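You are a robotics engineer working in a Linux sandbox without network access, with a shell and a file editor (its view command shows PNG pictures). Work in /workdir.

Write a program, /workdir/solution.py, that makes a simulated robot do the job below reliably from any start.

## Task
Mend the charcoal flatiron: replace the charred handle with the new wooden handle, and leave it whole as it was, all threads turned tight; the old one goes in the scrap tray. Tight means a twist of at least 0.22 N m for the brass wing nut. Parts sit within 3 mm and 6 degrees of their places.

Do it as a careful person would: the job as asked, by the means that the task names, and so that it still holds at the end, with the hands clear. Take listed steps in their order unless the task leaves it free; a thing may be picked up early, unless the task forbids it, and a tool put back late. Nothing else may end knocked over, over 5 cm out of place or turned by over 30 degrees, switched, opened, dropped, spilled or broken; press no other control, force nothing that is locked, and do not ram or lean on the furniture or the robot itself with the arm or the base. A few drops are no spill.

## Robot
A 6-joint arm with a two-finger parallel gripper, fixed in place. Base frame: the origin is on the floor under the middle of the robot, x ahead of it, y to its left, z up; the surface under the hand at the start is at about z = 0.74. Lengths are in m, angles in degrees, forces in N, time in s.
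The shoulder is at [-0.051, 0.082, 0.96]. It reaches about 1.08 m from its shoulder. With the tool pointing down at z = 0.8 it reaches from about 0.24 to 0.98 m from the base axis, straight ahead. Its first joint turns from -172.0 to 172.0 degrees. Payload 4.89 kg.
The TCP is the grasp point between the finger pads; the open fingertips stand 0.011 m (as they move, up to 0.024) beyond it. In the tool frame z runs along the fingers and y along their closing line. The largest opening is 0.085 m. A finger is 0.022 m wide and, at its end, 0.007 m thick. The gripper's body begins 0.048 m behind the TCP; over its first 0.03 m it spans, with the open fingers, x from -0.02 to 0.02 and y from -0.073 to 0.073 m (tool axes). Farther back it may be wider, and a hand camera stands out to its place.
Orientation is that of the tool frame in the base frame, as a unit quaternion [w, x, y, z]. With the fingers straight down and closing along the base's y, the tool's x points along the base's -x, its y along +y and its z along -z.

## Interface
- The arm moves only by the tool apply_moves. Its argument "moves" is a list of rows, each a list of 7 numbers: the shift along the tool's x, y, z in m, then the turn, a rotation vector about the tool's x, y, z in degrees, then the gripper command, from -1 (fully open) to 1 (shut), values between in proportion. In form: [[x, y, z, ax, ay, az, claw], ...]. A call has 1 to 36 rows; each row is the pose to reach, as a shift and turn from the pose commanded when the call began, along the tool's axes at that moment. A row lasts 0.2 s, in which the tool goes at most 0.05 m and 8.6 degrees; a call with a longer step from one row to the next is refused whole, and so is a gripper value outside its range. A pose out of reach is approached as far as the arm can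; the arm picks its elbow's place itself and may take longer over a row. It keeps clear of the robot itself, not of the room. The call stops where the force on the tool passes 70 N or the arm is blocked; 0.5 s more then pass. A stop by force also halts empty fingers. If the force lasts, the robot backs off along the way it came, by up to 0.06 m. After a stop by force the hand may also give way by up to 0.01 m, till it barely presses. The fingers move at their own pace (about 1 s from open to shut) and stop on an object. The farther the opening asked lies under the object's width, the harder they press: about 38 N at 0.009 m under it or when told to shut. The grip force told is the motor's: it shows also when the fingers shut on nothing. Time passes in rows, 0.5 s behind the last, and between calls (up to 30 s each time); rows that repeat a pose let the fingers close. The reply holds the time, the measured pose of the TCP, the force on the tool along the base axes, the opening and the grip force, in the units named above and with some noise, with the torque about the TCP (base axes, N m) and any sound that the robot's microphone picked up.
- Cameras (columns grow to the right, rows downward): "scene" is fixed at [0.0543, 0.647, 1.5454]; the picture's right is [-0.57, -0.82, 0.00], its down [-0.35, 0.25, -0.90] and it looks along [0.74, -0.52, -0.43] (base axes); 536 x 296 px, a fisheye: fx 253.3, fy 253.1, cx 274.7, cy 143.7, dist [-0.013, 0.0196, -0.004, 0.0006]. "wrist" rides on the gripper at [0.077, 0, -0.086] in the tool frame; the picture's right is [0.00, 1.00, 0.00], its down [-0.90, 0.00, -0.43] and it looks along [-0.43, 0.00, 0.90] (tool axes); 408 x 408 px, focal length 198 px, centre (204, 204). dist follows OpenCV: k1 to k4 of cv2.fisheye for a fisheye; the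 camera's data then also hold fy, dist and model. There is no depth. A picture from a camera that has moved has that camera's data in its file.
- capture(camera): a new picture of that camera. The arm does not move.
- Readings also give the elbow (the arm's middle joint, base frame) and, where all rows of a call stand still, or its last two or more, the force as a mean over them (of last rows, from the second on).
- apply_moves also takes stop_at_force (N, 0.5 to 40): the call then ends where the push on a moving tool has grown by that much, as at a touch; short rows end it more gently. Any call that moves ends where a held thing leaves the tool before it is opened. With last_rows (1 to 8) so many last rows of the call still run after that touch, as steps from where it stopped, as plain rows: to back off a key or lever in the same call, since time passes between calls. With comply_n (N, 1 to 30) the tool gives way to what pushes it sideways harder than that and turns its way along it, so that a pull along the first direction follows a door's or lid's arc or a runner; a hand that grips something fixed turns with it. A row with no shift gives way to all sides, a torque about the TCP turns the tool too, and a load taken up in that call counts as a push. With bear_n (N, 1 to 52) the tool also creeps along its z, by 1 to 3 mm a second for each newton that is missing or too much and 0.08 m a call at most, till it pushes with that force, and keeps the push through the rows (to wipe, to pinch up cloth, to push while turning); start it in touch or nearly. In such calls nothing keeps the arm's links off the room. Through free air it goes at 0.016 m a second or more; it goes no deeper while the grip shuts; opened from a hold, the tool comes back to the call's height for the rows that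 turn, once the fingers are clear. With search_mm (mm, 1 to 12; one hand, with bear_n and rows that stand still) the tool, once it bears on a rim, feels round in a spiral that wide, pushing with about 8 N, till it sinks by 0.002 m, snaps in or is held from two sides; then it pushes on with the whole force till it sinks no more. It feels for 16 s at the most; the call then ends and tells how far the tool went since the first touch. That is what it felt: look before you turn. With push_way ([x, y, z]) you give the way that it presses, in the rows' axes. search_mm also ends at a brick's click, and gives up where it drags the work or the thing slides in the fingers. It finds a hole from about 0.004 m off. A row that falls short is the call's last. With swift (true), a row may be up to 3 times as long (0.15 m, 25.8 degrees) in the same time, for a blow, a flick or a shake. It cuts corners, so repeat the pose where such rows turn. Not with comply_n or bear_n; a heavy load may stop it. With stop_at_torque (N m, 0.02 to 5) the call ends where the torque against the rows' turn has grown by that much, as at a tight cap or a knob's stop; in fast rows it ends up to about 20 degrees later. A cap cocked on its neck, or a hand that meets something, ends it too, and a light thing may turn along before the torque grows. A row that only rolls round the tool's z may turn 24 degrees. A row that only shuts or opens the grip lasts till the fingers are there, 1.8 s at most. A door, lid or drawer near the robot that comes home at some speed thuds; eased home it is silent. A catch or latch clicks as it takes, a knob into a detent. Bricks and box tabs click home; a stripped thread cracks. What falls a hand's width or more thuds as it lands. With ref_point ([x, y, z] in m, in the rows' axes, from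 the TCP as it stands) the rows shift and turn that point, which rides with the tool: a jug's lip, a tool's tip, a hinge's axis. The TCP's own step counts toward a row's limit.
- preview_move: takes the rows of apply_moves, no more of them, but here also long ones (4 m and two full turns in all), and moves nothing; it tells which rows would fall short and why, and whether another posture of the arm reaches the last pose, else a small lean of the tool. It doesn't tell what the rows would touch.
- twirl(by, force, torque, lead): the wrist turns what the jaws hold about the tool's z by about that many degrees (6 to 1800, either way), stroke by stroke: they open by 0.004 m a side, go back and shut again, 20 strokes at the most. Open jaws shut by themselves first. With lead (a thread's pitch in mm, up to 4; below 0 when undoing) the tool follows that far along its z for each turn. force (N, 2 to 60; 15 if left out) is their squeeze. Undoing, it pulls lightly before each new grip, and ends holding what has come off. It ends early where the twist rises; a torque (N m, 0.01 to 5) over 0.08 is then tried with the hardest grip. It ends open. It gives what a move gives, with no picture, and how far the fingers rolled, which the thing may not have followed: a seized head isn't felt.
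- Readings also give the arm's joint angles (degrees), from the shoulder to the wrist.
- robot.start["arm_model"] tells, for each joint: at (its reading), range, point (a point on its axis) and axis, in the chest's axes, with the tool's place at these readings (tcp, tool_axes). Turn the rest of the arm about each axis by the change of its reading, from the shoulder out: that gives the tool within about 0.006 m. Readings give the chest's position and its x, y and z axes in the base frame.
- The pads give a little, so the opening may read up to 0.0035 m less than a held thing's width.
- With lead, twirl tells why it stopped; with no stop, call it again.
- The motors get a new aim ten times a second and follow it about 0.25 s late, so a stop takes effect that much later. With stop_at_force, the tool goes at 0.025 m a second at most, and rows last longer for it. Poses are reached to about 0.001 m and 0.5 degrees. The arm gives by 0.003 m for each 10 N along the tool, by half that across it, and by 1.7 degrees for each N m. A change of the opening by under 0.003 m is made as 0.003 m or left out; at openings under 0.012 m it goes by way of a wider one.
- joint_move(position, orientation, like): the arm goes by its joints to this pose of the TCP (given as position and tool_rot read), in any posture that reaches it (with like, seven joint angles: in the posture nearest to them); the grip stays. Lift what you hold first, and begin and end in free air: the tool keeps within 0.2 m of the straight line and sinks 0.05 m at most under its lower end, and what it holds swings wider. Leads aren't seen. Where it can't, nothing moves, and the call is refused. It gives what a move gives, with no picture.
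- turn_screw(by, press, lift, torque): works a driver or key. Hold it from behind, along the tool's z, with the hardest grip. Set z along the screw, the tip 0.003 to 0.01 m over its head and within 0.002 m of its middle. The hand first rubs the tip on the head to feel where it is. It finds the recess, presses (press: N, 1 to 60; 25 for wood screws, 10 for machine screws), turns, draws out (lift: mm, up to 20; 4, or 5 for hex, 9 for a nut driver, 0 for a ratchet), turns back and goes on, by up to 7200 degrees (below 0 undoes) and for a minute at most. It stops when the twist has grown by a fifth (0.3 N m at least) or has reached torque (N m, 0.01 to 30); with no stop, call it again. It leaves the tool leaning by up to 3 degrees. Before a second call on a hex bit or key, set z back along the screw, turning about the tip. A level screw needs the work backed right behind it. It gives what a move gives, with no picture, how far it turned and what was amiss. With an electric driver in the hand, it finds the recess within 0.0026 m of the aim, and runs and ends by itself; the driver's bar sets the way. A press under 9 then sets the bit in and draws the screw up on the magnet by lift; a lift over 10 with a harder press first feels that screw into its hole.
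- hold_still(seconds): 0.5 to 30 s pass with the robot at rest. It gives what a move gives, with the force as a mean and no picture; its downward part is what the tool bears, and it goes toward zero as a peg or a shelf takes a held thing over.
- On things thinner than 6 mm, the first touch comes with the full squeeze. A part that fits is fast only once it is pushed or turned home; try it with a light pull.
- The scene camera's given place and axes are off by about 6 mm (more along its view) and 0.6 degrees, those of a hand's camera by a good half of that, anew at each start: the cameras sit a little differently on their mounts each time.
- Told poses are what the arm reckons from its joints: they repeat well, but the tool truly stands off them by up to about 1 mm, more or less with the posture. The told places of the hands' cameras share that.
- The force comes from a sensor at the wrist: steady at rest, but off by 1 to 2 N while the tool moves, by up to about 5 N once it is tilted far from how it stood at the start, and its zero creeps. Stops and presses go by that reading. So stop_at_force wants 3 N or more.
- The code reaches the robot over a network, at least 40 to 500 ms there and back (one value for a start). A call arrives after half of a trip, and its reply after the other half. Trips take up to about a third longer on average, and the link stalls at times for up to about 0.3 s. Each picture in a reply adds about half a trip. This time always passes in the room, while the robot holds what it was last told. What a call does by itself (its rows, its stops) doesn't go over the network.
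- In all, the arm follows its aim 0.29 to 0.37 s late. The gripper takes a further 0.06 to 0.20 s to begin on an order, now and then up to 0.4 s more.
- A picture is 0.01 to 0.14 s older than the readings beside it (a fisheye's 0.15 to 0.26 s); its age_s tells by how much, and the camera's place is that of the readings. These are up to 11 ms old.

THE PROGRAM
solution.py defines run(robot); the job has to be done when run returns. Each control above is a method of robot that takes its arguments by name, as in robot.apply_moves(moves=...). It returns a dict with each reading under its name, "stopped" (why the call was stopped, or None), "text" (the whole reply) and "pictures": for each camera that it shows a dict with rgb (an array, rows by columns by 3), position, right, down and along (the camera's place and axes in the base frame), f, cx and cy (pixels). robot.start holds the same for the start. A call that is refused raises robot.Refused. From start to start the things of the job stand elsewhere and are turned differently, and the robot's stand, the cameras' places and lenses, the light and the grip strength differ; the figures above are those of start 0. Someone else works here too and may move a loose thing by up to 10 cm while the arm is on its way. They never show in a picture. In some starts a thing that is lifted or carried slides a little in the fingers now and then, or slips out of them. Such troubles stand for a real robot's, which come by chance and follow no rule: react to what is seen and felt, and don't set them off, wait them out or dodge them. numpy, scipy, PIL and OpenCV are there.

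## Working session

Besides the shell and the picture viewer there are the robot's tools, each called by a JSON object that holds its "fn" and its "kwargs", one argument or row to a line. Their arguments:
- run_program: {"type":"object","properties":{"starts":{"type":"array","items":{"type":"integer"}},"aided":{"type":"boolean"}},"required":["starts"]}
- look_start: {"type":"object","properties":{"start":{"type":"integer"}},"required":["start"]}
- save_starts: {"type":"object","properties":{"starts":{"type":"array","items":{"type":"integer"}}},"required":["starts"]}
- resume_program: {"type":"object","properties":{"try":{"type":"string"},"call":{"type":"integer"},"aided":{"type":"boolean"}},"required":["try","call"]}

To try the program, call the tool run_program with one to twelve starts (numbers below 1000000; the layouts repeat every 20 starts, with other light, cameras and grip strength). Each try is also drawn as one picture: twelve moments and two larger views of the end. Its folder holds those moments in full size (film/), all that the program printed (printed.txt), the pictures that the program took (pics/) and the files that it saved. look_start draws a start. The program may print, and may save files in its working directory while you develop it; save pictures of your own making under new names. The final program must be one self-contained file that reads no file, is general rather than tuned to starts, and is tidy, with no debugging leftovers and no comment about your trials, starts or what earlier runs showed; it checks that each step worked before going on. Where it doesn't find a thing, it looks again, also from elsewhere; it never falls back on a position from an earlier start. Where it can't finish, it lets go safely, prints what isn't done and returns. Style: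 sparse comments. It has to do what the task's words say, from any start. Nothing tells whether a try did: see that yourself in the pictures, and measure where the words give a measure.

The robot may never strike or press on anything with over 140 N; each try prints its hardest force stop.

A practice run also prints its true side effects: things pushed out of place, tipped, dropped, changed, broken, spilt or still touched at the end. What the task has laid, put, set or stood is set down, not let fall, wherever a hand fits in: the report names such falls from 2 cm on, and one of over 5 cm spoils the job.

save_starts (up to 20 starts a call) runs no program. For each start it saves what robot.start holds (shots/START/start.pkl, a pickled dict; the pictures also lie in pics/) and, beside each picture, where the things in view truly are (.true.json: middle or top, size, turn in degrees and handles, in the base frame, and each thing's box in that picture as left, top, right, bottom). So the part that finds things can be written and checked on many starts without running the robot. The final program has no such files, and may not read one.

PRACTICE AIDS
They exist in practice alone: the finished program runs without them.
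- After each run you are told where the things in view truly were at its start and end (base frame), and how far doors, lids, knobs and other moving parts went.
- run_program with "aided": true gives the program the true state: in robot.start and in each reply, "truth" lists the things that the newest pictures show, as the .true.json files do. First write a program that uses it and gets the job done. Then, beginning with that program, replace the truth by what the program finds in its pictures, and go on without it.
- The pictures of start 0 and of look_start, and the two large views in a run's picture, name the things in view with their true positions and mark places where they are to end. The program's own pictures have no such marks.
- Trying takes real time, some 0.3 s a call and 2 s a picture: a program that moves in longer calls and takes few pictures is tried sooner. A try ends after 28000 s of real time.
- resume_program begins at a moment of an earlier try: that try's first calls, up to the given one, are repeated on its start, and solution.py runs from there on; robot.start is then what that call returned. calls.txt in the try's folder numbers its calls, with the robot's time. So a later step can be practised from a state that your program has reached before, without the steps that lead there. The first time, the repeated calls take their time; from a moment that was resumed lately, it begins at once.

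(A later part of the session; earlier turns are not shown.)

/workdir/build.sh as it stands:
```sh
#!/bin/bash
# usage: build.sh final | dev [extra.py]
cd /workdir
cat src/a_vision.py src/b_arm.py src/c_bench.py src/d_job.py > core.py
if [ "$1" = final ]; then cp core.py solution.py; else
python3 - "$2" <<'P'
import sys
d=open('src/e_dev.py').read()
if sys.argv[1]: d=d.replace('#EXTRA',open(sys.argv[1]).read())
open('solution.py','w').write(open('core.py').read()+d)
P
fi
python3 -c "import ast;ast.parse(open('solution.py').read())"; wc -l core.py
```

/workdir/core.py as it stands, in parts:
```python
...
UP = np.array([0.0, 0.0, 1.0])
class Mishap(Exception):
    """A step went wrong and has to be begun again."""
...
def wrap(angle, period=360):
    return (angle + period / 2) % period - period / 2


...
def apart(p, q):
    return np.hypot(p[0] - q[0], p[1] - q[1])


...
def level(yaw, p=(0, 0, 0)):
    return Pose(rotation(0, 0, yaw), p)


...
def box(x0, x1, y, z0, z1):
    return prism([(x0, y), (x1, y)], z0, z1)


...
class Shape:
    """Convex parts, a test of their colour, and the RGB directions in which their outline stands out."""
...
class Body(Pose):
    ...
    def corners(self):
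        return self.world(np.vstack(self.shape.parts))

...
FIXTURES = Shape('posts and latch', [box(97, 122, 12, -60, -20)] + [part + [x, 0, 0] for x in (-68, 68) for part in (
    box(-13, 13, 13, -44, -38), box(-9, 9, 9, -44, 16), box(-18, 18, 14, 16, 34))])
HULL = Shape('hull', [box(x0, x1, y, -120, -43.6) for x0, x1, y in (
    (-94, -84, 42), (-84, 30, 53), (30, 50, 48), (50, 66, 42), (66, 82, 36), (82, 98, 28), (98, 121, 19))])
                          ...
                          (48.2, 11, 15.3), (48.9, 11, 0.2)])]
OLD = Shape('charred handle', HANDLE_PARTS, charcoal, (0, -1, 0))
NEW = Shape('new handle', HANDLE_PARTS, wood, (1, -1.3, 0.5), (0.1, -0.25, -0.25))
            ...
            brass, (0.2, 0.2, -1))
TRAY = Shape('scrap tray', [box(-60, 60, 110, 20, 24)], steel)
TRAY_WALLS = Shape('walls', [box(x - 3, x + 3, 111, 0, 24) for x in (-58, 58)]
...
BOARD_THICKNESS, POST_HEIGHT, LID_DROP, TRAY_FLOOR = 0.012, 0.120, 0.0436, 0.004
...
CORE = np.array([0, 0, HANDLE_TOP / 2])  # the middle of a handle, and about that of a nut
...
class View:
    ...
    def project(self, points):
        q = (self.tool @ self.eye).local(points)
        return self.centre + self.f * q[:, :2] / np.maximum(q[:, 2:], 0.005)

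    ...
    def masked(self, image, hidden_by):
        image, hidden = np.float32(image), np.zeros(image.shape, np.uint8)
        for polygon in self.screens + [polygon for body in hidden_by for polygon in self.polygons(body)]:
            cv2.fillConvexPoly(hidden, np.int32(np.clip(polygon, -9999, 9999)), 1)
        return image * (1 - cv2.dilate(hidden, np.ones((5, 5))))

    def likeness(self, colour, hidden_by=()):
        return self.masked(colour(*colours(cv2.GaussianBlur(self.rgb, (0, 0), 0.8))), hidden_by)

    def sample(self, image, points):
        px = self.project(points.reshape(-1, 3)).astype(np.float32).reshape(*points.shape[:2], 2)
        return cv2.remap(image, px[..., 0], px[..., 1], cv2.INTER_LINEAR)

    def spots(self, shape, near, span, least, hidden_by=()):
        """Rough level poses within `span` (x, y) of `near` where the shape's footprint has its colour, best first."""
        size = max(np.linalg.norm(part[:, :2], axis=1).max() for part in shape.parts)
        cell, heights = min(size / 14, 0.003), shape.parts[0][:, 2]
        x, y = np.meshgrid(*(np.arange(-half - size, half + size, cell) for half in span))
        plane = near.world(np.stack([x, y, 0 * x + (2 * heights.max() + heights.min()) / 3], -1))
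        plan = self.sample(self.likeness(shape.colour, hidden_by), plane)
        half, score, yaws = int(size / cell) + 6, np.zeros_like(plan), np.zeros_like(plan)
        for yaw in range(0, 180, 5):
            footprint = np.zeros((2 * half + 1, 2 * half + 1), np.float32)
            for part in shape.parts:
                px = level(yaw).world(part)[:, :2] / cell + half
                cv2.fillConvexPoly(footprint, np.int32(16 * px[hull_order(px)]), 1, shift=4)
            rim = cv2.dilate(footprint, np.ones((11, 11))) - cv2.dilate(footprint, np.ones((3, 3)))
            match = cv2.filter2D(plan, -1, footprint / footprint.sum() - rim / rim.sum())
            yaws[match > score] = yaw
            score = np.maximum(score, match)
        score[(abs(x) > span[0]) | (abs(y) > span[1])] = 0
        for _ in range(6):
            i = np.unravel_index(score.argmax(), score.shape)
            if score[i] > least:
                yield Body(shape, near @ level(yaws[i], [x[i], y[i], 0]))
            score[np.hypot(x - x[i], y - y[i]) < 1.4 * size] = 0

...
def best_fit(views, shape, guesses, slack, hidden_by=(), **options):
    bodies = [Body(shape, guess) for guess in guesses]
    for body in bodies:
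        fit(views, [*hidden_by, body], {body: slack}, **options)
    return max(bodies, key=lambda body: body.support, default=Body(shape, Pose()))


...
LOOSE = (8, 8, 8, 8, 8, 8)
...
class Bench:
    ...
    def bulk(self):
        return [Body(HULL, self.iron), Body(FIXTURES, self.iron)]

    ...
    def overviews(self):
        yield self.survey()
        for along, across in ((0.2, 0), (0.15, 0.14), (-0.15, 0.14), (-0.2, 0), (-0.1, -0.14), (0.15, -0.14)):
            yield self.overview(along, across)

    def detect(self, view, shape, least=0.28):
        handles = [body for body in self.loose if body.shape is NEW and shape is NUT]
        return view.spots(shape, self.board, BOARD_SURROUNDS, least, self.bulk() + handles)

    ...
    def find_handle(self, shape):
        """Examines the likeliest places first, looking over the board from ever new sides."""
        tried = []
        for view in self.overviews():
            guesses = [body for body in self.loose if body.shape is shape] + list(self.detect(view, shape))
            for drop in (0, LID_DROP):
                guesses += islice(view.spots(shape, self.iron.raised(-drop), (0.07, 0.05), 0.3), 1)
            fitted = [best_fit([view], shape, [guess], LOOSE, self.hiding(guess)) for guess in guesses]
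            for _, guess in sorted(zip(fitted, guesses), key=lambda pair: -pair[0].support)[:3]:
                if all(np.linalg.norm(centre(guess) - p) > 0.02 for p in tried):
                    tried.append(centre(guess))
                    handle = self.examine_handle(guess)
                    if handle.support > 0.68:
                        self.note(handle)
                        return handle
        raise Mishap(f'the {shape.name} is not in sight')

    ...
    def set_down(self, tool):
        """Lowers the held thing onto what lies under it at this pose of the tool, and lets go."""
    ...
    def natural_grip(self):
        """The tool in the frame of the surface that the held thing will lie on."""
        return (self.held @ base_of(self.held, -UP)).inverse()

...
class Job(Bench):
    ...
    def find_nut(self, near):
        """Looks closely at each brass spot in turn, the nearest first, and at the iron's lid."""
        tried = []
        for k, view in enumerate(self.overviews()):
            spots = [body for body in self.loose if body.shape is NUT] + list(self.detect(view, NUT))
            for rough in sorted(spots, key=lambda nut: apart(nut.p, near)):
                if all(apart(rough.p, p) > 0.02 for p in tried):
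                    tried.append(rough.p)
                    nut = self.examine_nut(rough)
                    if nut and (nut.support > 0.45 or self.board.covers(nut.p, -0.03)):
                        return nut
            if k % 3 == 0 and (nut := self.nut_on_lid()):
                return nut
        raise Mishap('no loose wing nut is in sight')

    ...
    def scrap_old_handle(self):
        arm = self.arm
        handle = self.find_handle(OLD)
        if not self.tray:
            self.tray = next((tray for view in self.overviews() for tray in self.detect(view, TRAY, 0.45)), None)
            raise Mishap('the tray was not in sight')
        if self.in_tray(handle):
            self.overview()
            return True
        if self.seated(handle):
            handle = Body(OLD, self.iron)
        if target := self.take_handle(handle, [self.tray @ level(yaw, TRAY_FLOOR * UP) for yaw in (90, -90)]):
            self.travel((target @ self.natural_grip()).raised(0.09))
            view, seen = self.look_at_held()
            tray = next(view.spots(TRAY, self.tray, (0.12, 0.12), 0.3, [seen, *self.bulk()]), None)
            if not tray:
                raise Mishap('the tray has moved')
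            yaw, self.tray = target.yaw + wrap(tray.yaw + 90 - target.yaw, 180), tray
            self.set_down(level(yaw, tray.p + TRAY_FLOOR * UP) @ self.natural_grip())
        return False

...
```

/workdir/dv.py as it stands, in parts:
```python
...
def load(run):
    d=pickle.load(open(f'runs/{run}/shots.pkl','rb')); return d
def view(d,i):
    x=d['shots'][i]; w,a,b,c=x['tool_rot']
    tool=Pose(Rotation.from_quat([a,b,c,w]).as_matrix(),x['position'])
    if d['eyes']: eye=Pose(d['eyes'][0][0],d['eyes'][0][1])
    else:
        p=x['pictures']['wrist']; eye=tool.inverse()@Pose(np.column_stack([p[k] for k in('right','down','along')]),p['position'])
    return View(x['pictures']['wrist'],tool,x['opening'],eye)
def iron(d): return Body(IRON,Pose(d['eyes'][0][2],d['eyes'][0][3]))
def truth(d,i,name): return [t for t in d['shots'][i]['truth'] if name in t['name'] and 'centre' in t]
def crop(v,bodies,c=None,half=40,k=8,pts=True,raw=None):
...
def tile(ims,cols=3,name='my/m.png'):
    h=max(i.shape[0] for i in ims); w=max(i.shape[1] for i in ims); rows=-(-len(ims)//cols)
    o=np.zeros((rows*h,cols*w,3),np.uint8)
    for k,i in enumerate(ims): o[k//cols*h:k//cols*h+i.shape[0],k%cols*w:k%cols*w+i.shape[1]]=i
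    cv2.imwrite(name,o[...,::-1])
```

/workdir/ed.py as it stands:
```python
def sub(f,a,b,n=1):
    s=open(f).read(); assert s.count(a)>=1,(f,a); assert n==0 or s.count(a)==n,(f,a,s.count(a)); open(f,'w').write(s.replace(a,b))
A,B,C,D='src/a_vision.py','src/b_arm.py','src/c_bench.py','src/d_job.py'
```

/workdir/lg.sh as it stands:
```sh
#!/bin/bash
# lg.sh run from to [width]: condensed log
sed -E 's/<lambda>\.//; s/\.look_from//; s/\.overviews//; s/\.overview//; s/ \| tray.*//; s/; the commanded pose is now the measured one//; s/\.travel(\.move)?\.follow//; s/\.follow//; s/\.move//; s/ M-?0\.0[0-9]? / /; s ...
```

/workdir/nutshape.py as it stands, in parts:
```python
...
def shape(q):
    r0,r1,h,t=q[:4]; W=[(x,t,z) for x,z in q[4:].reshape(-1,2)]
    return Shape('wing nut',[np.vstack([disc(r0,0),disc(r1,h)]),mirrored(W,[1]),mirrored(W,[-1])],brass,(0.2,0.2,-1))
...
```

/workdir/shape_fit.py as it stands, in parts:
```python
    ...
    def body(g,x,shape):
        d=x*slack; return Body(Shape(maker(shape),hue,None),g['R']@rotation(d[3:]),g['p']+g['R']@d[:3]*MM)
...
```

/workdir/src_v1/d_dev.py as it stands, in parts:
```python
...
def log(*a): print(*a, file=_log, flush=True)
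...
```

```bash
cd /workdir && cat > t_tray.py <<'E'
from dv import *
ims=[]
for s in (42,44,46,49):
    d=load(f'019_start{s}')
    i=[k for k,x in enumerate(d['shots']) if x['tag'].startswith('scrap_old_handle.look_at_held')][0]
    v=view(d,i); ims.append(np.clip(v.rgb,0,255).astype(np.uint8)); ims.append(np.dstack([np.uint8(255*v.likeness(steel))]*3))
tile(ims,4)
E
python3 t_tray.py; grep -n "MISHAP\|fit charred" runs/019_start46/log.txt | cut -c1-150 | sed -n 28,90p
```

```text
305:      fit charred handle p[623.  152.6 751.8] y-149.8 t4.3 s0.88  TRUE d[0.6 0.3 0.1] y30.0 t0
308:      fit charred handle p[622.8 152.1 751.6] y-149.8 t4.3 s0.66  TRUE d[ 0.4 -0.2 -0.1] y30.0 t0
318:      fit charred handle p[655.1 608.  845. ] y-179.6 t0.2 s0.97  TRUE d[ 0.   0.  -1.7] y0.0 t0
326:!!!! MISHAP scrap_old_handle the held thing touched too early
329:      fit charred handle p[599.2 604.7 800.7] y-179.6 t0.3 s0.96  TRUE d[ 0.3 -0.3 -2. ] y0.0 t0
347:      fit charred handle p[622.2 153.4 750.6] y-149.6 t0.5 s0.91  TRUE d[ 1.1  0.4 -1.1] y30.0 t0
348:      fit charred handle p[622.2 153.5 750.7] y30.5 t0.6 s0.91  TRUE d[ 1.1  0.4 -1. ] y30.0 t0
354:      fit charred handle p[621.8 153.6 751.6] y-149.8 t0.2 s0.91  TRUE d[ 0.8  0.5 -0.1] y30.0 t0
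357:      fit charred handle p[621.3 153.2 751.4] y-149.9 t0.2 s0.72  TRUE d[ 0.3  0.2 -0.3] y30.0 t0
367:      fit charred handle p[655.5 608.1 844.8] y-179.5 t0.2 s0.97  TRUE d[ 0.5  0.1 -1.9] y0.0 t0
374:!!!! MISHAP scrap_old_handle the held thing touched too early
377:      fit charred handle p[602.2 604.2 803.2] y179.9 t0.2 s0.96  TRUE d[ 0.3  0.2 -1.5] y0.0 t0
396:      fit charred handle p[623.5 153.2 750.6] y-149.7 t0.1 s0.90  TRUE d[ 1.5  0.2 -1.1] y30.0 t0
397:      fit charred handle p[623.5 153.3 750.7] y30.4 t0.3 s0.90  TRUE d[ 1.5  0.2 -1. ] y30.0 t0
398:      fit charred handle p[759.1 632.9 750.4] y-79.4 t1.6 s0.13  TRUE d[137.  480.2  -1.3] y30.0 t0
404:      fit charred handle p[697.5 164.  752.1] y-148.0 t1.9 s0.66  TRUE d[0.4 0.3 0.4] y32.0 t0
411:      fit charred handle p[730.2 595.  807.1] y-116.1 t54.1 s0.25  TRUE d[ 28.3 437.7  51.1] y32.0 t0
414:      fit charred handle p[624.6 146.5 749.1] y-152.5 t4.5 s0.25  TRUE d[-72.7 -16.7  -2.7] y32.0 t0
415:      fit charred handle p[696.6 165.7 757.1] y32.7 t5.5 s0.53  TRUE d[-0.2  0.7  5.4] y32.0 t0
420:      fit charred handle p[698.  164.  751.7] y32.1 t2.3 s0.53  TRUE d[ 0.8  0.4 -0. ] y32.0 t0
423:      fit charred handle p[626.2 148.2 749.3] y-151.5 t2.4 s0.25  TRUE d[-70.5 -16.1  -2.4] y32.0 t0
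424:      fit charred handle p[698.6 162.1 754.4] y30.4 t8.9 s0.37  TRUE d[ 1.3 -3.4  2.6] y32.0 t0
427:      fit charred handle p[626.3 151.  754.8] y-151.4 t2.8 s0.39  TRUE d[-71.2 -13.2   3.1] y32.0 t0
428:      fit charred handle p[713.4 175.5 754.3] y31.5 t0.9 s0.61  TRUE d[16.4 11.6  2.6] y32.0 t0
435:      fit charred handle p[698.7 162.9 752.7] y32.3 t11.2 s0.37  TRUE d[0.7 0.6 0.8] y32.0 t0
439:      fit charred handle p[622.9 153.  750.4] y-149.7 t0.2 s0.00
442:      fit charred handle p[624.4 150.  750. ] y-152.9 t4.8 s0.15  TRUE d[-72.6 -14.8  -1.7] y32.0 t0
443:      fit charred handle p[641.6 125.1 754.2] y64.2 t2.2 s0.18  TRUE d[-55.5 -39.3   2.5] y32.0 t0
444:      fit charred handle p[757.9 587.4 749.5] y-89.8 t14.6 s0.23  TRUE d[ 63.5 423.6  -2.5] y32.0 t0
450:      fit charred handle p[761.9 584.3 760.8] y-84.4 t94.4 s0.25  TRUE d[ 54.7 419.3  -2. ] y32.0 t0
457:      fit charred handle p[698.5 160.2 755.5] y32.1 t27.2 s0.40  TRUE d[-1.2  0.1  2.7] y32.0 t0
461:      fit charred handle p[626.4 149.9 751. ] y-152.5 t2.8 s0.31  TRUE d[-71.1 -13.9  -0.7] y32.0 t0
462:      fit charred handle p[695.5 165.9 754.6] y31.4 t2.2 s0.67  TRUE d[-1.1  1.8  2.9] y32.0 t0
463:      fit charred handle p[596.5 551.5 753. ] y-3.1 t6.3 s0.37  TRUE d[-99.3 387.6   1.3] y32.0 t0
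469:      fit charred handle p[621.7 545.  774.5] y-13.0 t128.1 s0.37  TRUE d[-75.3 372.9   6.2] y32.0 t0
470:!!!! MISHAP scrap_old_handle the charred handle is not in sight
478:      fit charred handle p[627.  145.8 752.2] y-151.3 t7.3 s0.17  TRUE d[-70.7 -17.1   0.4] y32.0 t0
479:      fit charred handle p[697.9 166.4 753.9] y31.5 t1.4 s0.61  TRUE d[1.2 2.3 2.2] y32.0 t0
485:      fit charred handle p[698.2 163.4 751.9] y32.0 t6.2 s0.52  TRUE d[0.6 0.4 0.2] y32.0 t0
490:      fit charred handle p[697.8 164.  751.8] y-148.0 t2.0 s0.67  TRUE d[0.6 0.3 0.1] y32.0 t0
493:      fit charred handle p[624.7 146.3 749.2] y-152.3 t4.4 s0.27  TRUE d[-72.4 -17.   -2.5] y32.0 t0
494:      fit charred handle p[697.1 165.  755.2] y32.5 t4.7 s0.54  TRUE d[0.3 0.2 3.5] y32.0 t0
497:      fit charred handle p[623.6 147.5 748.7] y-151.3 t4.7 s0.21  TRUE d[-72.8 -17.1  -3. ] y32.0 t0
498:      fit charred handle p[697.3 164.4 753.4] y32.4 t8.8 s0.40  TRUE d[ 0.3 -1.2  1.6] y32.0 t0
501:      fit charred handle p[626.5 151.8 754.3] y-151.2 t2.7 s0.53  TRUE d[-71.  -12.3   2.6] y32.0 t0
502:      fit charred handle p[715.5 178.8 754.8] y31.3 t3.3 s0.60  TRUE d[18.2 15.3  3.1] y32.0 t0
509:      fit charred handle p[693.4 171.4 752.7] y32.1 t40.1 s0.49  TRUE d[-0.1  1.8 -1.4] y32.0 t0
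513:      fit charred handle p[622.9 153.  750.4] y-149.7 t0.2 s0.00
514:      fit charred handle p[766.8 587.2 746.1] y88.1 t37.9 s0.56  TRUE d[ 76.1 423.5  -7.8] y32.0 t0
521:      fit charred handle p[778.7 592.4 755.4] y90.1 t126.2 s0.57  TRUE d[ 73.4 428.5 -12.7] y32.0 t0
525:      fit charred handle p[626.8 146.8 753.1] y-148.4 t18.1 s0.19  TRUE d[-68.  -19.5   0.9] y32.0 t0
526:      fit charred handle p[637.3 118.2 754.9] y58.9 t2.7 s0.20  TRUE d[-59.4 -45.5   3.2] y32.0 t0
531:      fit charred handle p[698.9 162.3 754. ] y31.8 t24.8 s0.44  TRUE d[-0.5  1.8  1.4] y32.0 t0
534:      fit charred handle p[627.2 150.5 752.3] y-151.5 t3.4 s0.29  TRUE d[-70.4 -13.3   0.5] y32.0 t0
535:      fit charred handle p[696.4 165.6 753.9] y31.2 t2.3 s0.67  TRUE d[-0.2  1.5  2.2] y32.0 t0
536:      fit charred handle p[596.3 550.1 750.6] y4.9 t7.8 s0.38  TRUE d[-99.4 386.4  -1.2] y32.0 t0
542:      fit charred handle p[623.2 543.9 774.7] y-11.5 t124.0 s0.37  TRUE d[-74.1 371.3   7. ] y32.0 t0
543:!!!! MISHAP scrap_old_handle the charred handle is not in sight
551:      fit charred handle p[631.5 147.8 752.4] y-149.8 t5.6 s0.21  TRUE d[-66.1 -15.4   0.6] y32.0 t0
552:      fit charred handle p[697.3 166.4 754.5] y31.7 t0.7 s0.65  TRUE d[0.4 2.4 2.8] y32.0 t0
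553:      fit charred handle p[759.8 634.5 751.8] y-80.7 t1.2 s0.11  TRUE d[6.260e+01 4.704e+02 1.000e-01] y32.0 t0
559:      fit charred handle p[698.2 163.6 752. ] y32.0 t5.0 s0.52  TRUE d[0.7 0.3 0.3] y32.0 t0
564:      fit charred handle p[697.6 164.1 751.9] y-148.0 t1.7 s0.67  TRUE d[0.5 0.4 0.2] y32.0 t0
```

View /workdir/my/m.png

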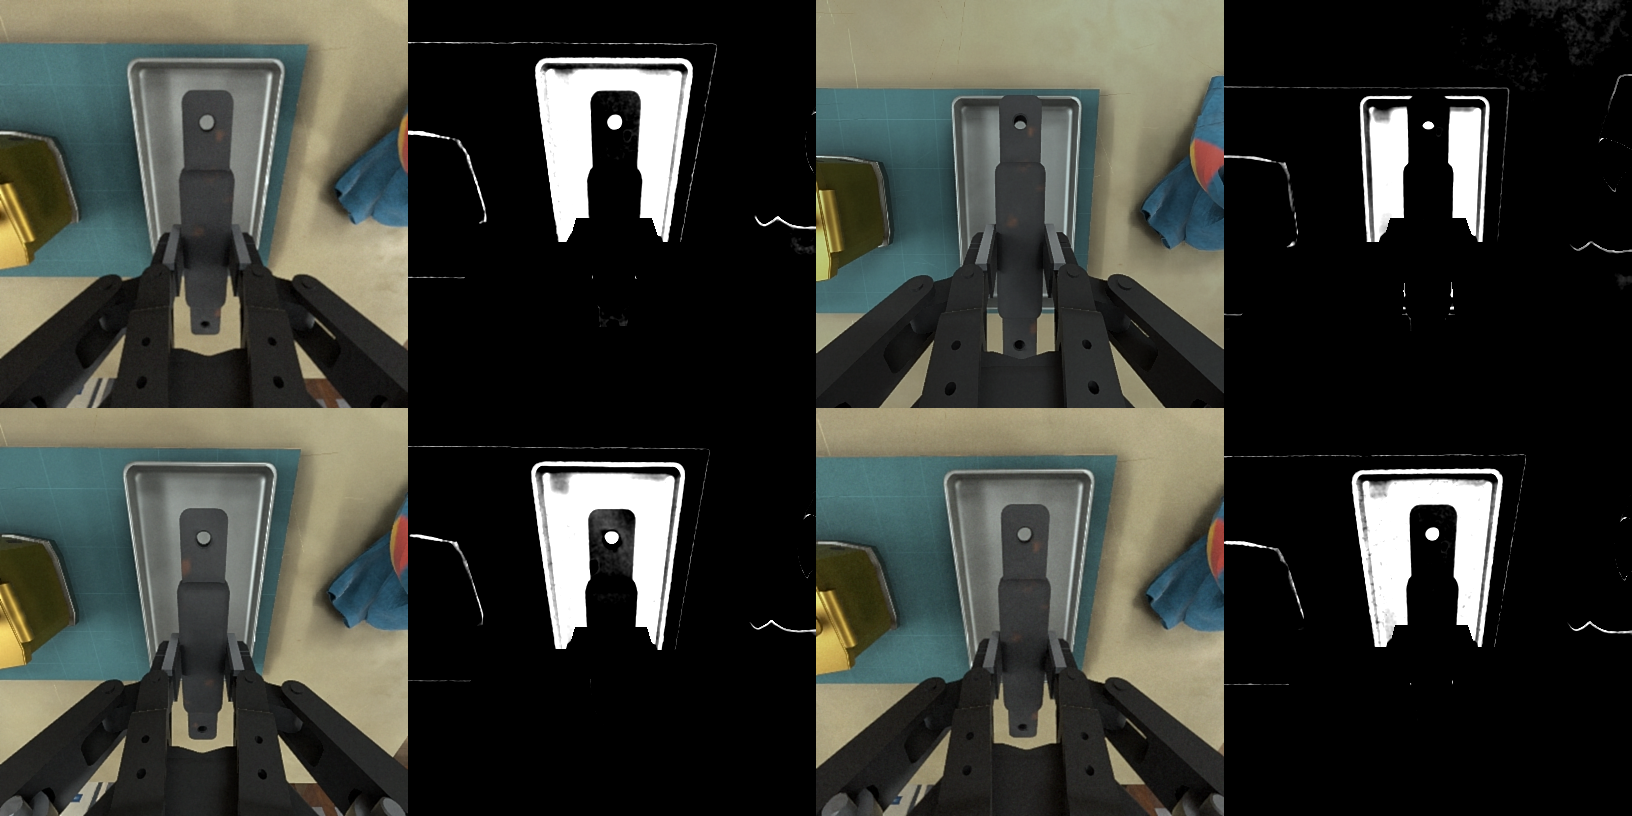

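```bash
cd /workdir && sed -n 399,404p runs/019_start46/log.txt | cut -c1-120; cat > t_old.py <<'E'
from dv import *
import re
L=open('runs/019_start46/log.txt').read().split('\n')
ids=[int(re.search(r'SHOT (\d+)',l).group(1)) for l in L[398:404] if 'SHOT' in l]
d=load('019_start46'); vs=[view(d,i) for i in ids]
b=best_fit(vs,OLD,[level(32,[.697,.164,.752])],LOOSE); print(b.support)
tile([crop(v,[b],half=110,k=3) for v in vs]+[crop(v,[],c=v.project(b.corners()).mean(0),half=110,k=3) for v in vs],2)
E
python3 t_old.py
```

```text
#361 t792 scrap_old_handle.find_handle.examine_handle.look_at.travel.follow p[475.4 204.1 981. ] y-14.6 l12.5 j26 F[-0.5
#362 t795 scrap_old_handle.find_handle.examine_handle.look_at.travel.follow p[605.2 163.2 842.1] y-29.5 l24.7 j37 F[-0.1
#364 SHOT 47 scrap_old_handle.find_handle.examine_handle.look_at.look
#365 t801 scrap_old_handle.find_handle.examine_handle.look_at.travel.follow p[622.7 132.7 842.3] y90.2 l25.2 j-102 F[-1.
#367 SHOT 48 scrap_old_handle.find_handle.examine_handle.look_at.look
      fit charred handle p[697.5 164.  752.1] y-148.0 t1.9 s0.66  TRUE d[0.4 0.3 0.4] y32.0 t0
0.6645962732919255
```

View /workdir/my/m.png

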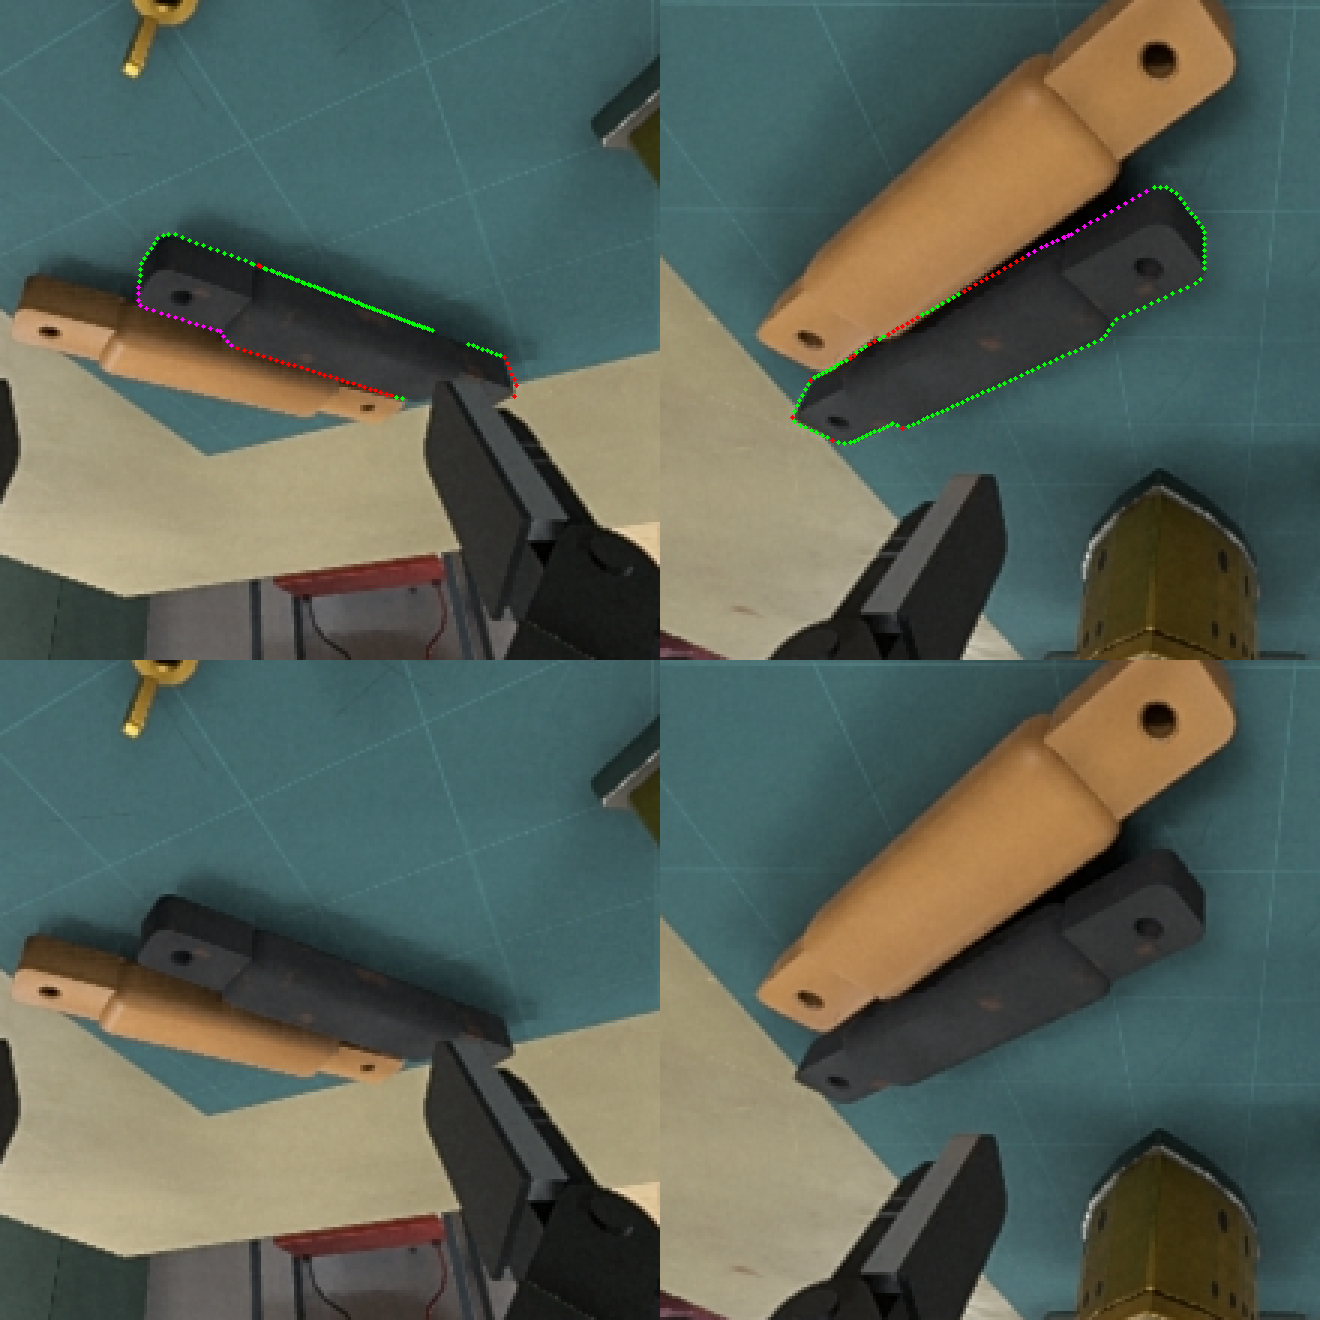

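```bash
cd /workdir && python3 - <<'E'
from ed import *
sub(A,"charcoal, (0, -1, 0))","charcoal, (0, -1, 0), (-0.6, 0, 0.6))")
sub(A,"TRAY = Shape('scrap tray', [box(-60, 60, 110, 20, 24)], steel)","TRAY = Shape('scrap tray', [box(-60, 60, 110, 21, 24)], steel, (1, -0.3, -0.3))")
E
./build.sh dev; cat > t_tray.py <<'E'
from dv import *
ims=[]
for s in range(40,50):
    d=load(f'019_start{s}')
    i=[k for k,x in enumerate(d['shots']) if x['tag'].startswith('scrap_old_handle.look_at_held')][0]
    v=view(d,i); t=[t for t in d['shots'][i]['truth'] if t['name']=='scrap'or 'scrap' in t['name']]
    c=t[0].get('centre') or t[0].get('top'); I=iron(d)
    h=truth(d,i,'charred')[0]
    seen=best_fit([v],OLD,[level(h['yaw'],np.array(h['centre'])-CORE)],LOOSE)
    for off in ((0.004,0.004),(-.008,-.008),(0.05,0)):
        g=level(I.yaw,[c[0]+off[0],c[1]+off[1],I.p[2]-.12])
        b=best_fit([v],TRAY,[g],(10,10,0,0,0,5),[seen],reaches=(10,6,3,2))
        print(s,off,np.round((b.p-c)[:2]*1000,1),round(wrap(b.yaw-I.yaw),1),round(b.support,2),end=' | ')
        if off[0]==0.004 and s<44: ims.append(crop(v,[b],c=(204,170),half=150,k=2))
    print()
tile(ims,2)
E
python3 t_tray.py; python3 - <<'E'
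exec(open('t_old.py').read().split('tile(')[0])
E
```

```text
1328 core.py
40 (0.004, 0.004) [0.6 0.1] -0.1 0.62 | 40 (-0.008, -0.008) [-0.5 -8.1] -0.4 0.46 | 40 (0.05, 0) [50.4  0.1] -0.1 0.22 | 
41 (0.004, 0.004) [0.8 0.7] 0.2 0.6 | 41 (-0.008, -0.008) [ 0.6 -8. ] -0.2 0.33 | 41 (0.05, 0) [52.5  0.9] 0.3 0.25 | 
42 (0.004, 0.004) [0. 0.] 0.0 0.9 | 42 (-0.008, -0.008) [ 0.  -6.7] 0.0 0.76 | 42 (0.05, 0) [51.4  0.2] -0.1 0.25 | 
43 (0.004, 0.004) [-0.4 -0. ] -0.0 0.66 | 43 (-0.008, -0.008) [-0.3 -6.6] -0.2 0.57 | 43 (0.05, 0) [53.9 -0.1] -0.2 0.24 | 
44 (0.004, 0.004) [-0.3 -0.1] 0.3 0.67 | 44 (-0.008, -0.008) [-0.3 -0.1] 0.3 0.68 | 44 (0.05, 0) [52.7  0.1] -0.3 0.2 | 
45 (0.004, 0.004) [0.6 0. ] -0.1 0.8 | 45 (-0.008, -0.008) [0.6 0. ] -0.1 0.8 | 45 (0.05, 0) [51.2  0.2] 0.1 0.21 | 
46 (0.004, 0.004) [0.8 0.8] -0.2 0.72 | 46 (-0.008, -0.008) [-8.4 -2.7] 4.2 0.11 | 46 (0.05, 0) [44.8  0.8] -0.0 0.6 | 
47 (0.004, 0.004) [-0.2 22.7] -0.4 0.4 | 47 (-0.008, -0.008) [-0.4 11.7] -0.3 0.4 | 47 (0.05, 0) [47.9 19.1] -0.1 0.02 | 
48 (0.004, 0.004) [0.7 0.5] -0.3 0.79 | 48 (-0.008, -0.008) [-8.   0.5] -0.3 0.52 | 48 (0.05, 0) [50.   0.3] -0.3 0.63 | 
49 (0.004, 0.004) [-0.9 -0.4] -0.1 0.76 | 49 (-0.008, -0.008) [-0.9 -7.1] 0.1 0.71 | 49 (0.05, 0) [53.7 -0.4] -0.3 0.24 | 
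0.7639751552795031
```

View /workdir/my/m.png

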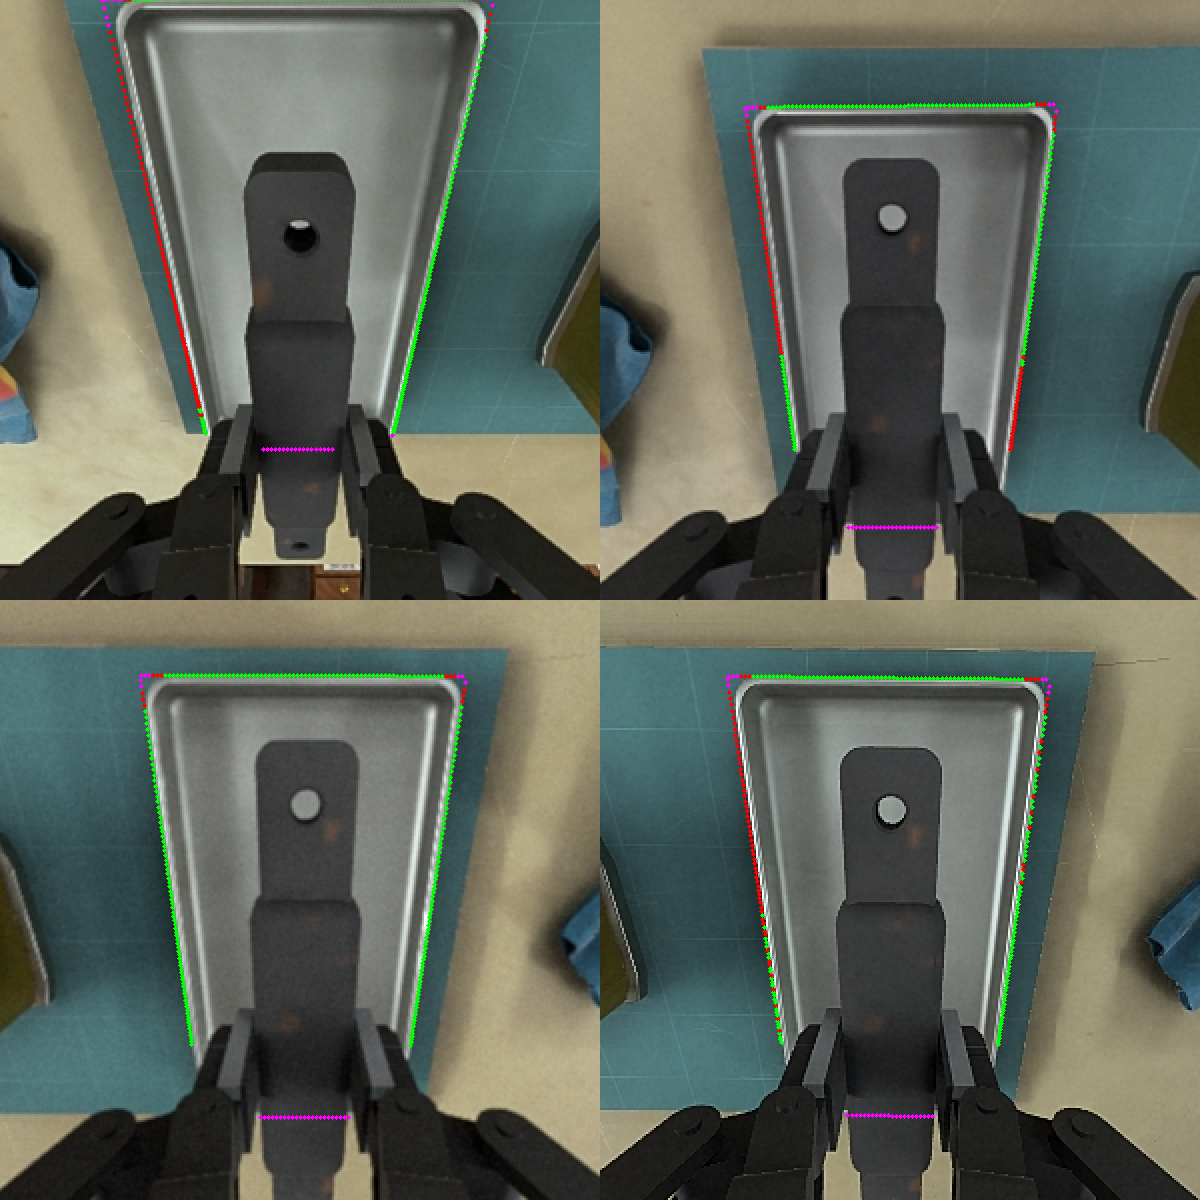

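```bash
cd /workdir && python3 - <<'E'
from ed import *
sub(A,"TRAY = Shape('scrap tray', [box(-60, 60, 110, 21, 24)], steel, (1, -0.3, -0.3))","TRAY = Shape('scrap tray', [box(-60, 60, 110, 20, 24)], steel)")
sub(A,'''    def spots(self, shape, near, span, least, hidden_by=()):
        """Rough level poses within `span` (x, y) of `near` where the shape's footprint has its colour, best first."""
''','''    def spots(self, shape, near, span, least, hidden_by=(), unseen=0.0):
        """Rough level poses within `span` (x, y) of `near` where the shape's footprint has its colour, best first.

        `unseen` is how far hidden places count as having that colour.
        """
''')
sub(A,'''        plan = self.sample(self.likeness(shape.colour, hidden_by), plane)
''','''        plan = self.sample(self.likeness(shape.colour, hidden_by), plane)
        plan += unseen * (1 - self.sample(self.masked(np.ones(self.rgb.shape[:2]), hidden_by), plane))
''')
E
./build.sh dev; cat > t_tray.py <<'E'
from dv import *
ims=[]
for s in range(40,50):
  d=load(f'019_start{s}')
  for i in [k for k,x in enumerate(d['shots']) if x['tag'].startswith('scrap_old_handle.look_at_held')][:2]:
    v=view(d,i); t=[t for t in d['shots'][i]['truth'] if t['name']=='scrap'or 'scrap' in t['name']]
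    c=t[0].get('centre') or t[0].get('top'); I=iron(d)
    h=truth(d,i,'charred')[0]
    seen=best_fit([v],OLD,[level(h['yaw'],np.array(h['centre'])-CORE)],LOOSE)
    g=level(I.yaw,[c[0]+.01,c[1]-.01,I.p[2]-.12])
    for u in (0.5,0.7):
      for least in (0.6,0.5,0.45,0.4,0.35,0.3,0.2):
        b=next(v.spots(TRAY,g,(.12,.12),least,[seen,Body(HULL,I),Body(FIXTURES,I)],u),None)
        if b: break
      print(s,u,least,np.round((b.p-c)[:2]*1000,1),round(wrap(b.yaw-I.yaw,180),1),end=' | ')
    print()
    if s==47: ims.append(np.uint8(np.clip(v.rgb,0,255)))
tile(ims,2)
E
python3 t_tray.py
```

```text
1332 core.py
40 0.5 0.5 [-2.7 10.3] 0.0 | 40 0.7 0.5 [-2.7 10.3] 0.0 | 
41 0.5 0.4 [-2.7  1.3] 0.0 | 41 0.7 0.45 [-2.7  1.3] 0.0 | 
42 0.5 0.45 [ 0.3 -1.7] 0.0 | 42 0.7 0.5 [ 0.3 -1.7] 0.0 | 
42 0.5 0.4 [0.3 1.3] 0.0 | 42 0.7 0.45 [0.3 1.3] 0.0 | 
43 0.5 0.45 [-2.7 -1.7] 0.0 | 43 0.7 0.5 [-2.7 -1.7] 0.0 | 
43 0.5 0.4 [-2.7  4.3] 0.0 | 43 0.7 0.45 [-2.7  4.3] 0.0 | 
44 0.5 0.35 [-2.7 -1.8] 0.0 | 44 0.7 0.4 [-2.7 -1.8] 0.0 | 
44 0.5 0.4 [ -2.6 -25.8] 0.0 | 44 0.7 0.4 [-2.8 13.2] 0.0 | 
45 0.5 0.45 [-2.7 10.3] 0.0 | 45 0.7 0.5 [-2.7 10.3] 0.0 | 
46 0.5 0.45 [-4.3 -1.8] 0.0 | 46 0.7 0.5 [ 1.7 -1.7] 0.0 | 
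46 0.5 0.45 [ 1.7 -1.7] 0.0 | 46 0.7 0.5 [ 1.7 -1.7] 0.0 | 
47 0.5 0.5 [-2.7  7.3] 0.0 | 47 0.7 0.5 [-2.7 10.3] 0.0 | 
48 0.5 0.45 [-4.3 -1.7] 0.0 | 48 0.7 0.5 [ 1.7 -1.7] 0.0 | 
48 0.5 0.45 [-1.3 -1.7] 0.0 | 48 0.7 0.45 [-1.3 -1.7] 0.0 | 
49 0.5 0.45 [ 0.3 -1.7] 0.0 | 49 0.7 0.5 [ 0.3 -1.7] 0.0 | 
49 0.5 0.45 [0.2 7.3] 0.0 | 49 0.7 0.5 [0.2 7.3] 0.0 | 
```

```bash
cd /workdir && python3 - <<'E'
from ed import *
sub(D,'''            tray = next(view.spots(TRAY, self.tray, (0.12, 0.12), 0.3, [seen, *self.bulk()]), None)
            if not tray:
                raise Mishap('the tray has moved')
            yaw, self.tray = target.yaw + wrap(tray.yaw + 90 - target.yaw, 180), tray
            self.set_down(level(yaw, tray.p + TRAY_FLOOR * UP) @ self.natural_grip())
''','''            tray = next(view.spots(TRAY, self.tray, (0.12, 0.12), 0.3, [seen, *self.bulk()], unseen=0.6), None)
            if not tray or apart(tray.p, self.tray.p) > 0.03:
                raise Mishap('the tray has moved')
            self.set_down(target @ self.natural_grip())
''')
sub(C,'''        for view in self.overviews():
            guesses = [body for body in self.loose if body.shape is shape] + list(self.detect(view, shape))''','''        for k, view in enumerate(self.overviews()):
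            guesses = [body for body in self.loose if body.shape is shape] + list(self.detect(view, shape))''')
E
cat > ph.sh <<'E'
#!/bin/bash
# phases of a run: time at each change of top-level step, and the mishaps
awk '/MISHAP/ {printf " [!! %s]", substr($0,13,70)} /^#[0-9]+ t[0-9]+ /{s=$3; sub(/^<lambda>\./,"",s); split(s,a,"."); k=a[1]; if(a[2]~/^(find_nut|take_nut|start_nut|tighten|stand_on_end|find_handle|take_handle|put_aside)$/) k=k"."a[2]; if(k!=last){printf " %s:%s", substr($2,2), k; last=k}} END{print ""}' runs/$1/log.txt | sed 's/scrap_old_handle/OLD/g; s/fit_new_handle/NEW/g; s/remove_nut/RM/g; s/fit_nut/FIT/g; s/_handle//g; s/_nut//g'
E
chmod +x ph.sh; for s in 40 41 43 45 47; do echo "== $s"; ./ph.sh 019_start$s; done
```

```text
== 40
 5:find_iron 10:calibrate 50:RM 183:RM.put_aside 206:RM 334:RM.put_aside 354:OLD.find 378:OLD.take 390:OLD 420:OLD.find 439:OLD 442:NEW.find 462:NEW.take 476:NEW 503:NEW.find 524:FIT 534:FIT.take 568:FIT.start 602:FIT 675:FIT.tighten 695:FIT 714:FIT.take 748:FIT.start 777:FIT 852:FIT.tighten 872:FIT 880:OLD.find 898:OLD
== 41
 5:find_iron 9:calibrate 50:RM 171:RM.put_aside 193:RM 318:RM.put_aside 337:OLD.find 353:OLD.take 365:OLD 388:OLD.find 410:OLD 412:NEW.find 432:NEW.take 451:NEW 472:NEW.find 489:FIT 501:FIT.take 538:FIT.start 568:FIT 643:FIT.tighten 663:FIT 679:FIT.take 713:FIT.start 746:FIT 820:FIT.tighten 840:FIT 846:OLD.find 862:OLD
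== 43
 5:find_iron 9:calibrate 52:RM 182:RM.put_aside 205:RM 332:RM.put_aside 352:OLD.find 374:OLD.take 387:OLD [!! OLD the held thing touched too early] 403:withdraw 407:withdraw.put_aside 420:withdraw 426:withdraw.put_aside 446:withdraw 453:OLD.find 473:OLD.take 491:OLD 522:OLD.find 541:OLD 544:NEW.find 565:NEW.take 579:NEW 605:NEW.find 626:FIT 636:FIT.take 691:FIT.start 722:FIT 796:FIT.tighten 816:FIT 834:FIT.take 900:FIT.start 927:FIT 1000:FIT.tighten 1019:FIT 1027:OLD.find 1045:OLD
== 45
 5:find_iron 8:calibrate 44:RM 162:RM.put_aside 183:RM 301:RM.put_aside 322:OLD.find 339:OLD.take 349:OLD 372:OLD.find 388:OLD 390:NEW.find 409:NEW.take 421:NEW 444:NEW.find 460:FIT 469:FIT.take 500:FIT.start 525:FIT 597:FIT.tighten 614:FIT 629:FIT.take 659:FIT.start 684:FIT 753:FIT.tighten 770:FIT 777:OLD.find 792:OLD
== 47
 5:find_iron 12:calibrate 48:RM 169:RM.put_aside [!! RM stopped in row 8: the held thing left the tool; the command] 176:withdraw 182:RM 328:RM.put_aside 346:OLD.find 363:OLD.take 374:OLD 399:OLD.find 415:OLD 417:NEW.find 436:NEW.take 448:NEW 471:NEW.find 487:FIT 496:FIT.take 542:FIT 551:FIT.take 581:FIT.start 610:FIT 682:FIT.tighten 699:FIT 715:FIT.take 744:FIT.start 770:FIT 842:FIT.tighten 861:FIT 868:OLD.find 883:OLD
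```

```bash
cd /workdir && n=$(grep -n "t407 " runs/019_start43/log.txt | head -1 | cut -d: -f1); ./lg.sh 019_start43 $((n-3)) $((n+22)) 170; n=$(grep -n "t834 " runs/019_start43/log.txt | head -1 | cut -d: -f1); ./lg.sh 019_start43 $n $((n+26)) 150
```

```text
167:#156 SHOT 20 withdraw.look_at_held.look
168: fit charred handle p[604.2 705.2 803.2] y90.1 t0.3 s0.95 TRUE d[0.2 0.1 -1.5] y-90.0 t0
169: held [0.1 -0. 26.9] [-180. -0.2 0.4]
170:#157 t407 put_aside.set_down p[604.2 705.2 849.8] y-89.8 l0.2 j134 F[0.3 0.3 -0.4] o28.1 g37
171:#158 t411 put_aside.set_down p[515.3 546.8 953.1] y0.2 l0.4 j39 F[0.8 0.2 -0.1] o28.1 g37
172:#159 t412 put_aside.set_down p[515.7 546.7 813.5] y0.1 l0.4 j39 F[0.2 0. -0.1] o28.1 g37
173:#160 t414 put_aside.set_down p[515.8 546.2 808.4] y0.1 l0.1 j39 F[0.4 0.4 0.2] o28.1 g36
174:#161 t416 set_down.touch p[516.2 546.7 801.5] y0.1 l0.2 j39 F[-0.1 0.5 0.9] o28.1 g36 stopped in row 6: force
175:#162 t418 withdraw.touch.bear p[515.8 546.1 801.7] y0.2 l0.3 j39 F[0.2 0.9 2.9] o28.1 g37
176:#163 t420 withdraw.lift p[515.8 546.1 829.6] y0.1 l0.1 j39 F[0.4 0.2 -0.2] o28.1 g37
177:#165 SHOT 21 withdraw.look_at_held.look
178: fit charred handle p[515.7 546. 802.7] y-180.0 t0.1 s0.97 TRUE d[-0.3 0. -1. ] y0.0 t0
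179: held [0.1 -0. 26.8] [-1.8e+02 -1.0e-01 1.0e-01]
180:#166 t426 put_aside.set_down p[281.2 460.9 911.5] y29.9 l0.2 j19 F[0.6 0. 0.2] o28.1 g37
181:#167 t430 put_aside.set_down p[177.2 646. 913.4] y59.9 l0.4 j8 F[0.6 -0.4 0.1] o28.1 g37
182:#168 t431 put_aside.set_down p[176.9 645.5 814.3] y59.9 l0.4 j8 F[-0.3 0. 0.1] o28.1 g37
183:#169 t433 put_aside.set_down p[177.3 645.8 809. ] y59.9 l0.4 j8 F[0.3 0.5 0.2] o28.1 g37
184:#170 t436 set_down.touch p[177.3 645.8 777.8] y59.8 l0.4 j8 F[-0.1 -0.2 1. ] o28.1 g37
185:#171 t438 set_down.touch p[177.4 645.8 777.7] y59.8 l0.3 j8 F[0.1 0.2 2. ] o28.1 g37 stopped in row 3: force
186:#172 t440 withdraw.touch.bear p[177.3 645.7 777.6] y59.8 l0.3 j8 F[-0.1 -0.4 3.7] o28.1 g36
187:#173 t441 set_down.let_go p[177.4 645.7 777.5] y59.9 l0.5 j8 F[0.1 -0.6 2.9] o28.1 g37
188:#174 t443 withdraw.let_go.jaws p[177.4 645.6 776.7] y60.4 l0.3 j8 F[0.1 -0.3 1.5] o46.7 g0
189:#175 t445 set_down.let_go p[177.4 645.6 837.1] y60.4 l0.3 j8 F[0.2 0.2 0.3] o46.7 g0
190:#176 t446 withdraw.jaws p[177.4 645.6 836.8] y60.4 l0.3 j8 F[0.1 0.1 0.3] o46.7 g0
191:#177 t449 withdraw p[177.4 645.6 887. ] y60.4 l0.3 j8 F[0. -0.3 0.2] o46.7 g0
192:#178 t453 find_handle.survey p[375.3 625.9 1039.4] y90.0 l0.3 j-38 F[0. -0.2 0.5] o84.8 g0
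375:#341 t834 find_nut.survey p[376.2 624.7 1039.9] y90.2 l0.1 j-38 F[-0.2 -0.1 0.2] o85.2 g0
379:#344 t841 fit_nut.examine_nut.look_at p[103.2 567.6 810.4] y47.1 l5.3 j26 F[0.4 0. 0.5] o85.2 g0
380:#346 SHOT 53 fit_nut.take_nut.find_nut.examine_nut.look_at.look
381:#347 t846 take_nut.find_nut p[176.4 625.5 1039.3] y90.2 l0.2 j-23 F[0.1 0.3 0.1] o85.2 g0
382:#349 SHOT 54 fit_nut.take_nut.find_nut.look
383:#350 t851 take_nut.find_nut p[225.9 764.7 1039.3] y90.2 l0.2 j-22 F[0.3 -0.2 0.4] o85.2 g0
384:#352 SHOT 55 fit_nut.take_nut.find_nut.look
385:#353 t857 take_nut.find_nut p[498. 720.8 1039. ] y90.2 l0.2 j-41 F[0.2 0.2 0.1] o85.2 g0
386:#355 SHOT 56 fit_nut.take_nut.find_nut.look
387:#356 t862 take_nut.find_nut p[576.4 625.1 1039.6] y90.2 l0.2 j-49 F[0.2 -0.2 0.2] o85.2 g0
388:#358 SHOT 57 fit_nut.take_nut.find_nut.look
389:#359 t867 take_nut.find_nut p[476.6 485.9 1038.8] y90.2 l0.1 j-53 F[0.3 0.4 0.6] o85.2 g0
390:#361 SHOT 58 fit_nut.take_nut.find_nut.look
391:#362 t873 fit_nut.examine_nut.look_at p[169.7 556.5 812.1] y40.0 l4.7 j26 F[0.4 0.1 0.5] o85.2 g0
392:#364 SHOT 59 fit_nut.take_nut.find_nut.examine_nut.look_at.look
393:#365 t878 fit_nut.examine_nut.look_at p[142.1 564.8 812. ] y120.2 l5.1 j-54 F[0.8 -0.2 0. ] o85.2 g0
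394:#367 SHOT 60 fit_nut.take_nut.find_nut.examine_nut.look_at.look
395: fit wing nut p[149.5 547.3 751.6] y69.3 t0.0 s0.78 TRUE d[-0.5 0.3 -0.1] y70.0 t0
396:#368 t885 take_nut.take p[149.4 547.5 830.7] y159.1 l0.2 j-92 F[0. 0.4 -0.2] o47.3 g0
397:#370 SHOT 61 fit_nut.take_nut.take.look
398: fit wing nut p[150.2 547.5 751.6] y70.0 t0.0 s0.81 TRUE d[0.2 0.5 -0.1] y70.0 t0
399:#371 t888 take_nut.take p[149.8 548.5 825.4] y160.0 l0.3 j-93 F[0.1 -0.2 0.1] o47.3 g0
400:#372 t892 take_nut.take p[149.3 548.2 780.7] y160.0 l0.3 j-93 F[0.1 0. 0.5] o47.3 g0
401:#373 t894 take.jaws p[149.3 548.3 780.9] y160.0 l0.3 j-93 F[0.2 0.1 0.8] o35.5 g31
```

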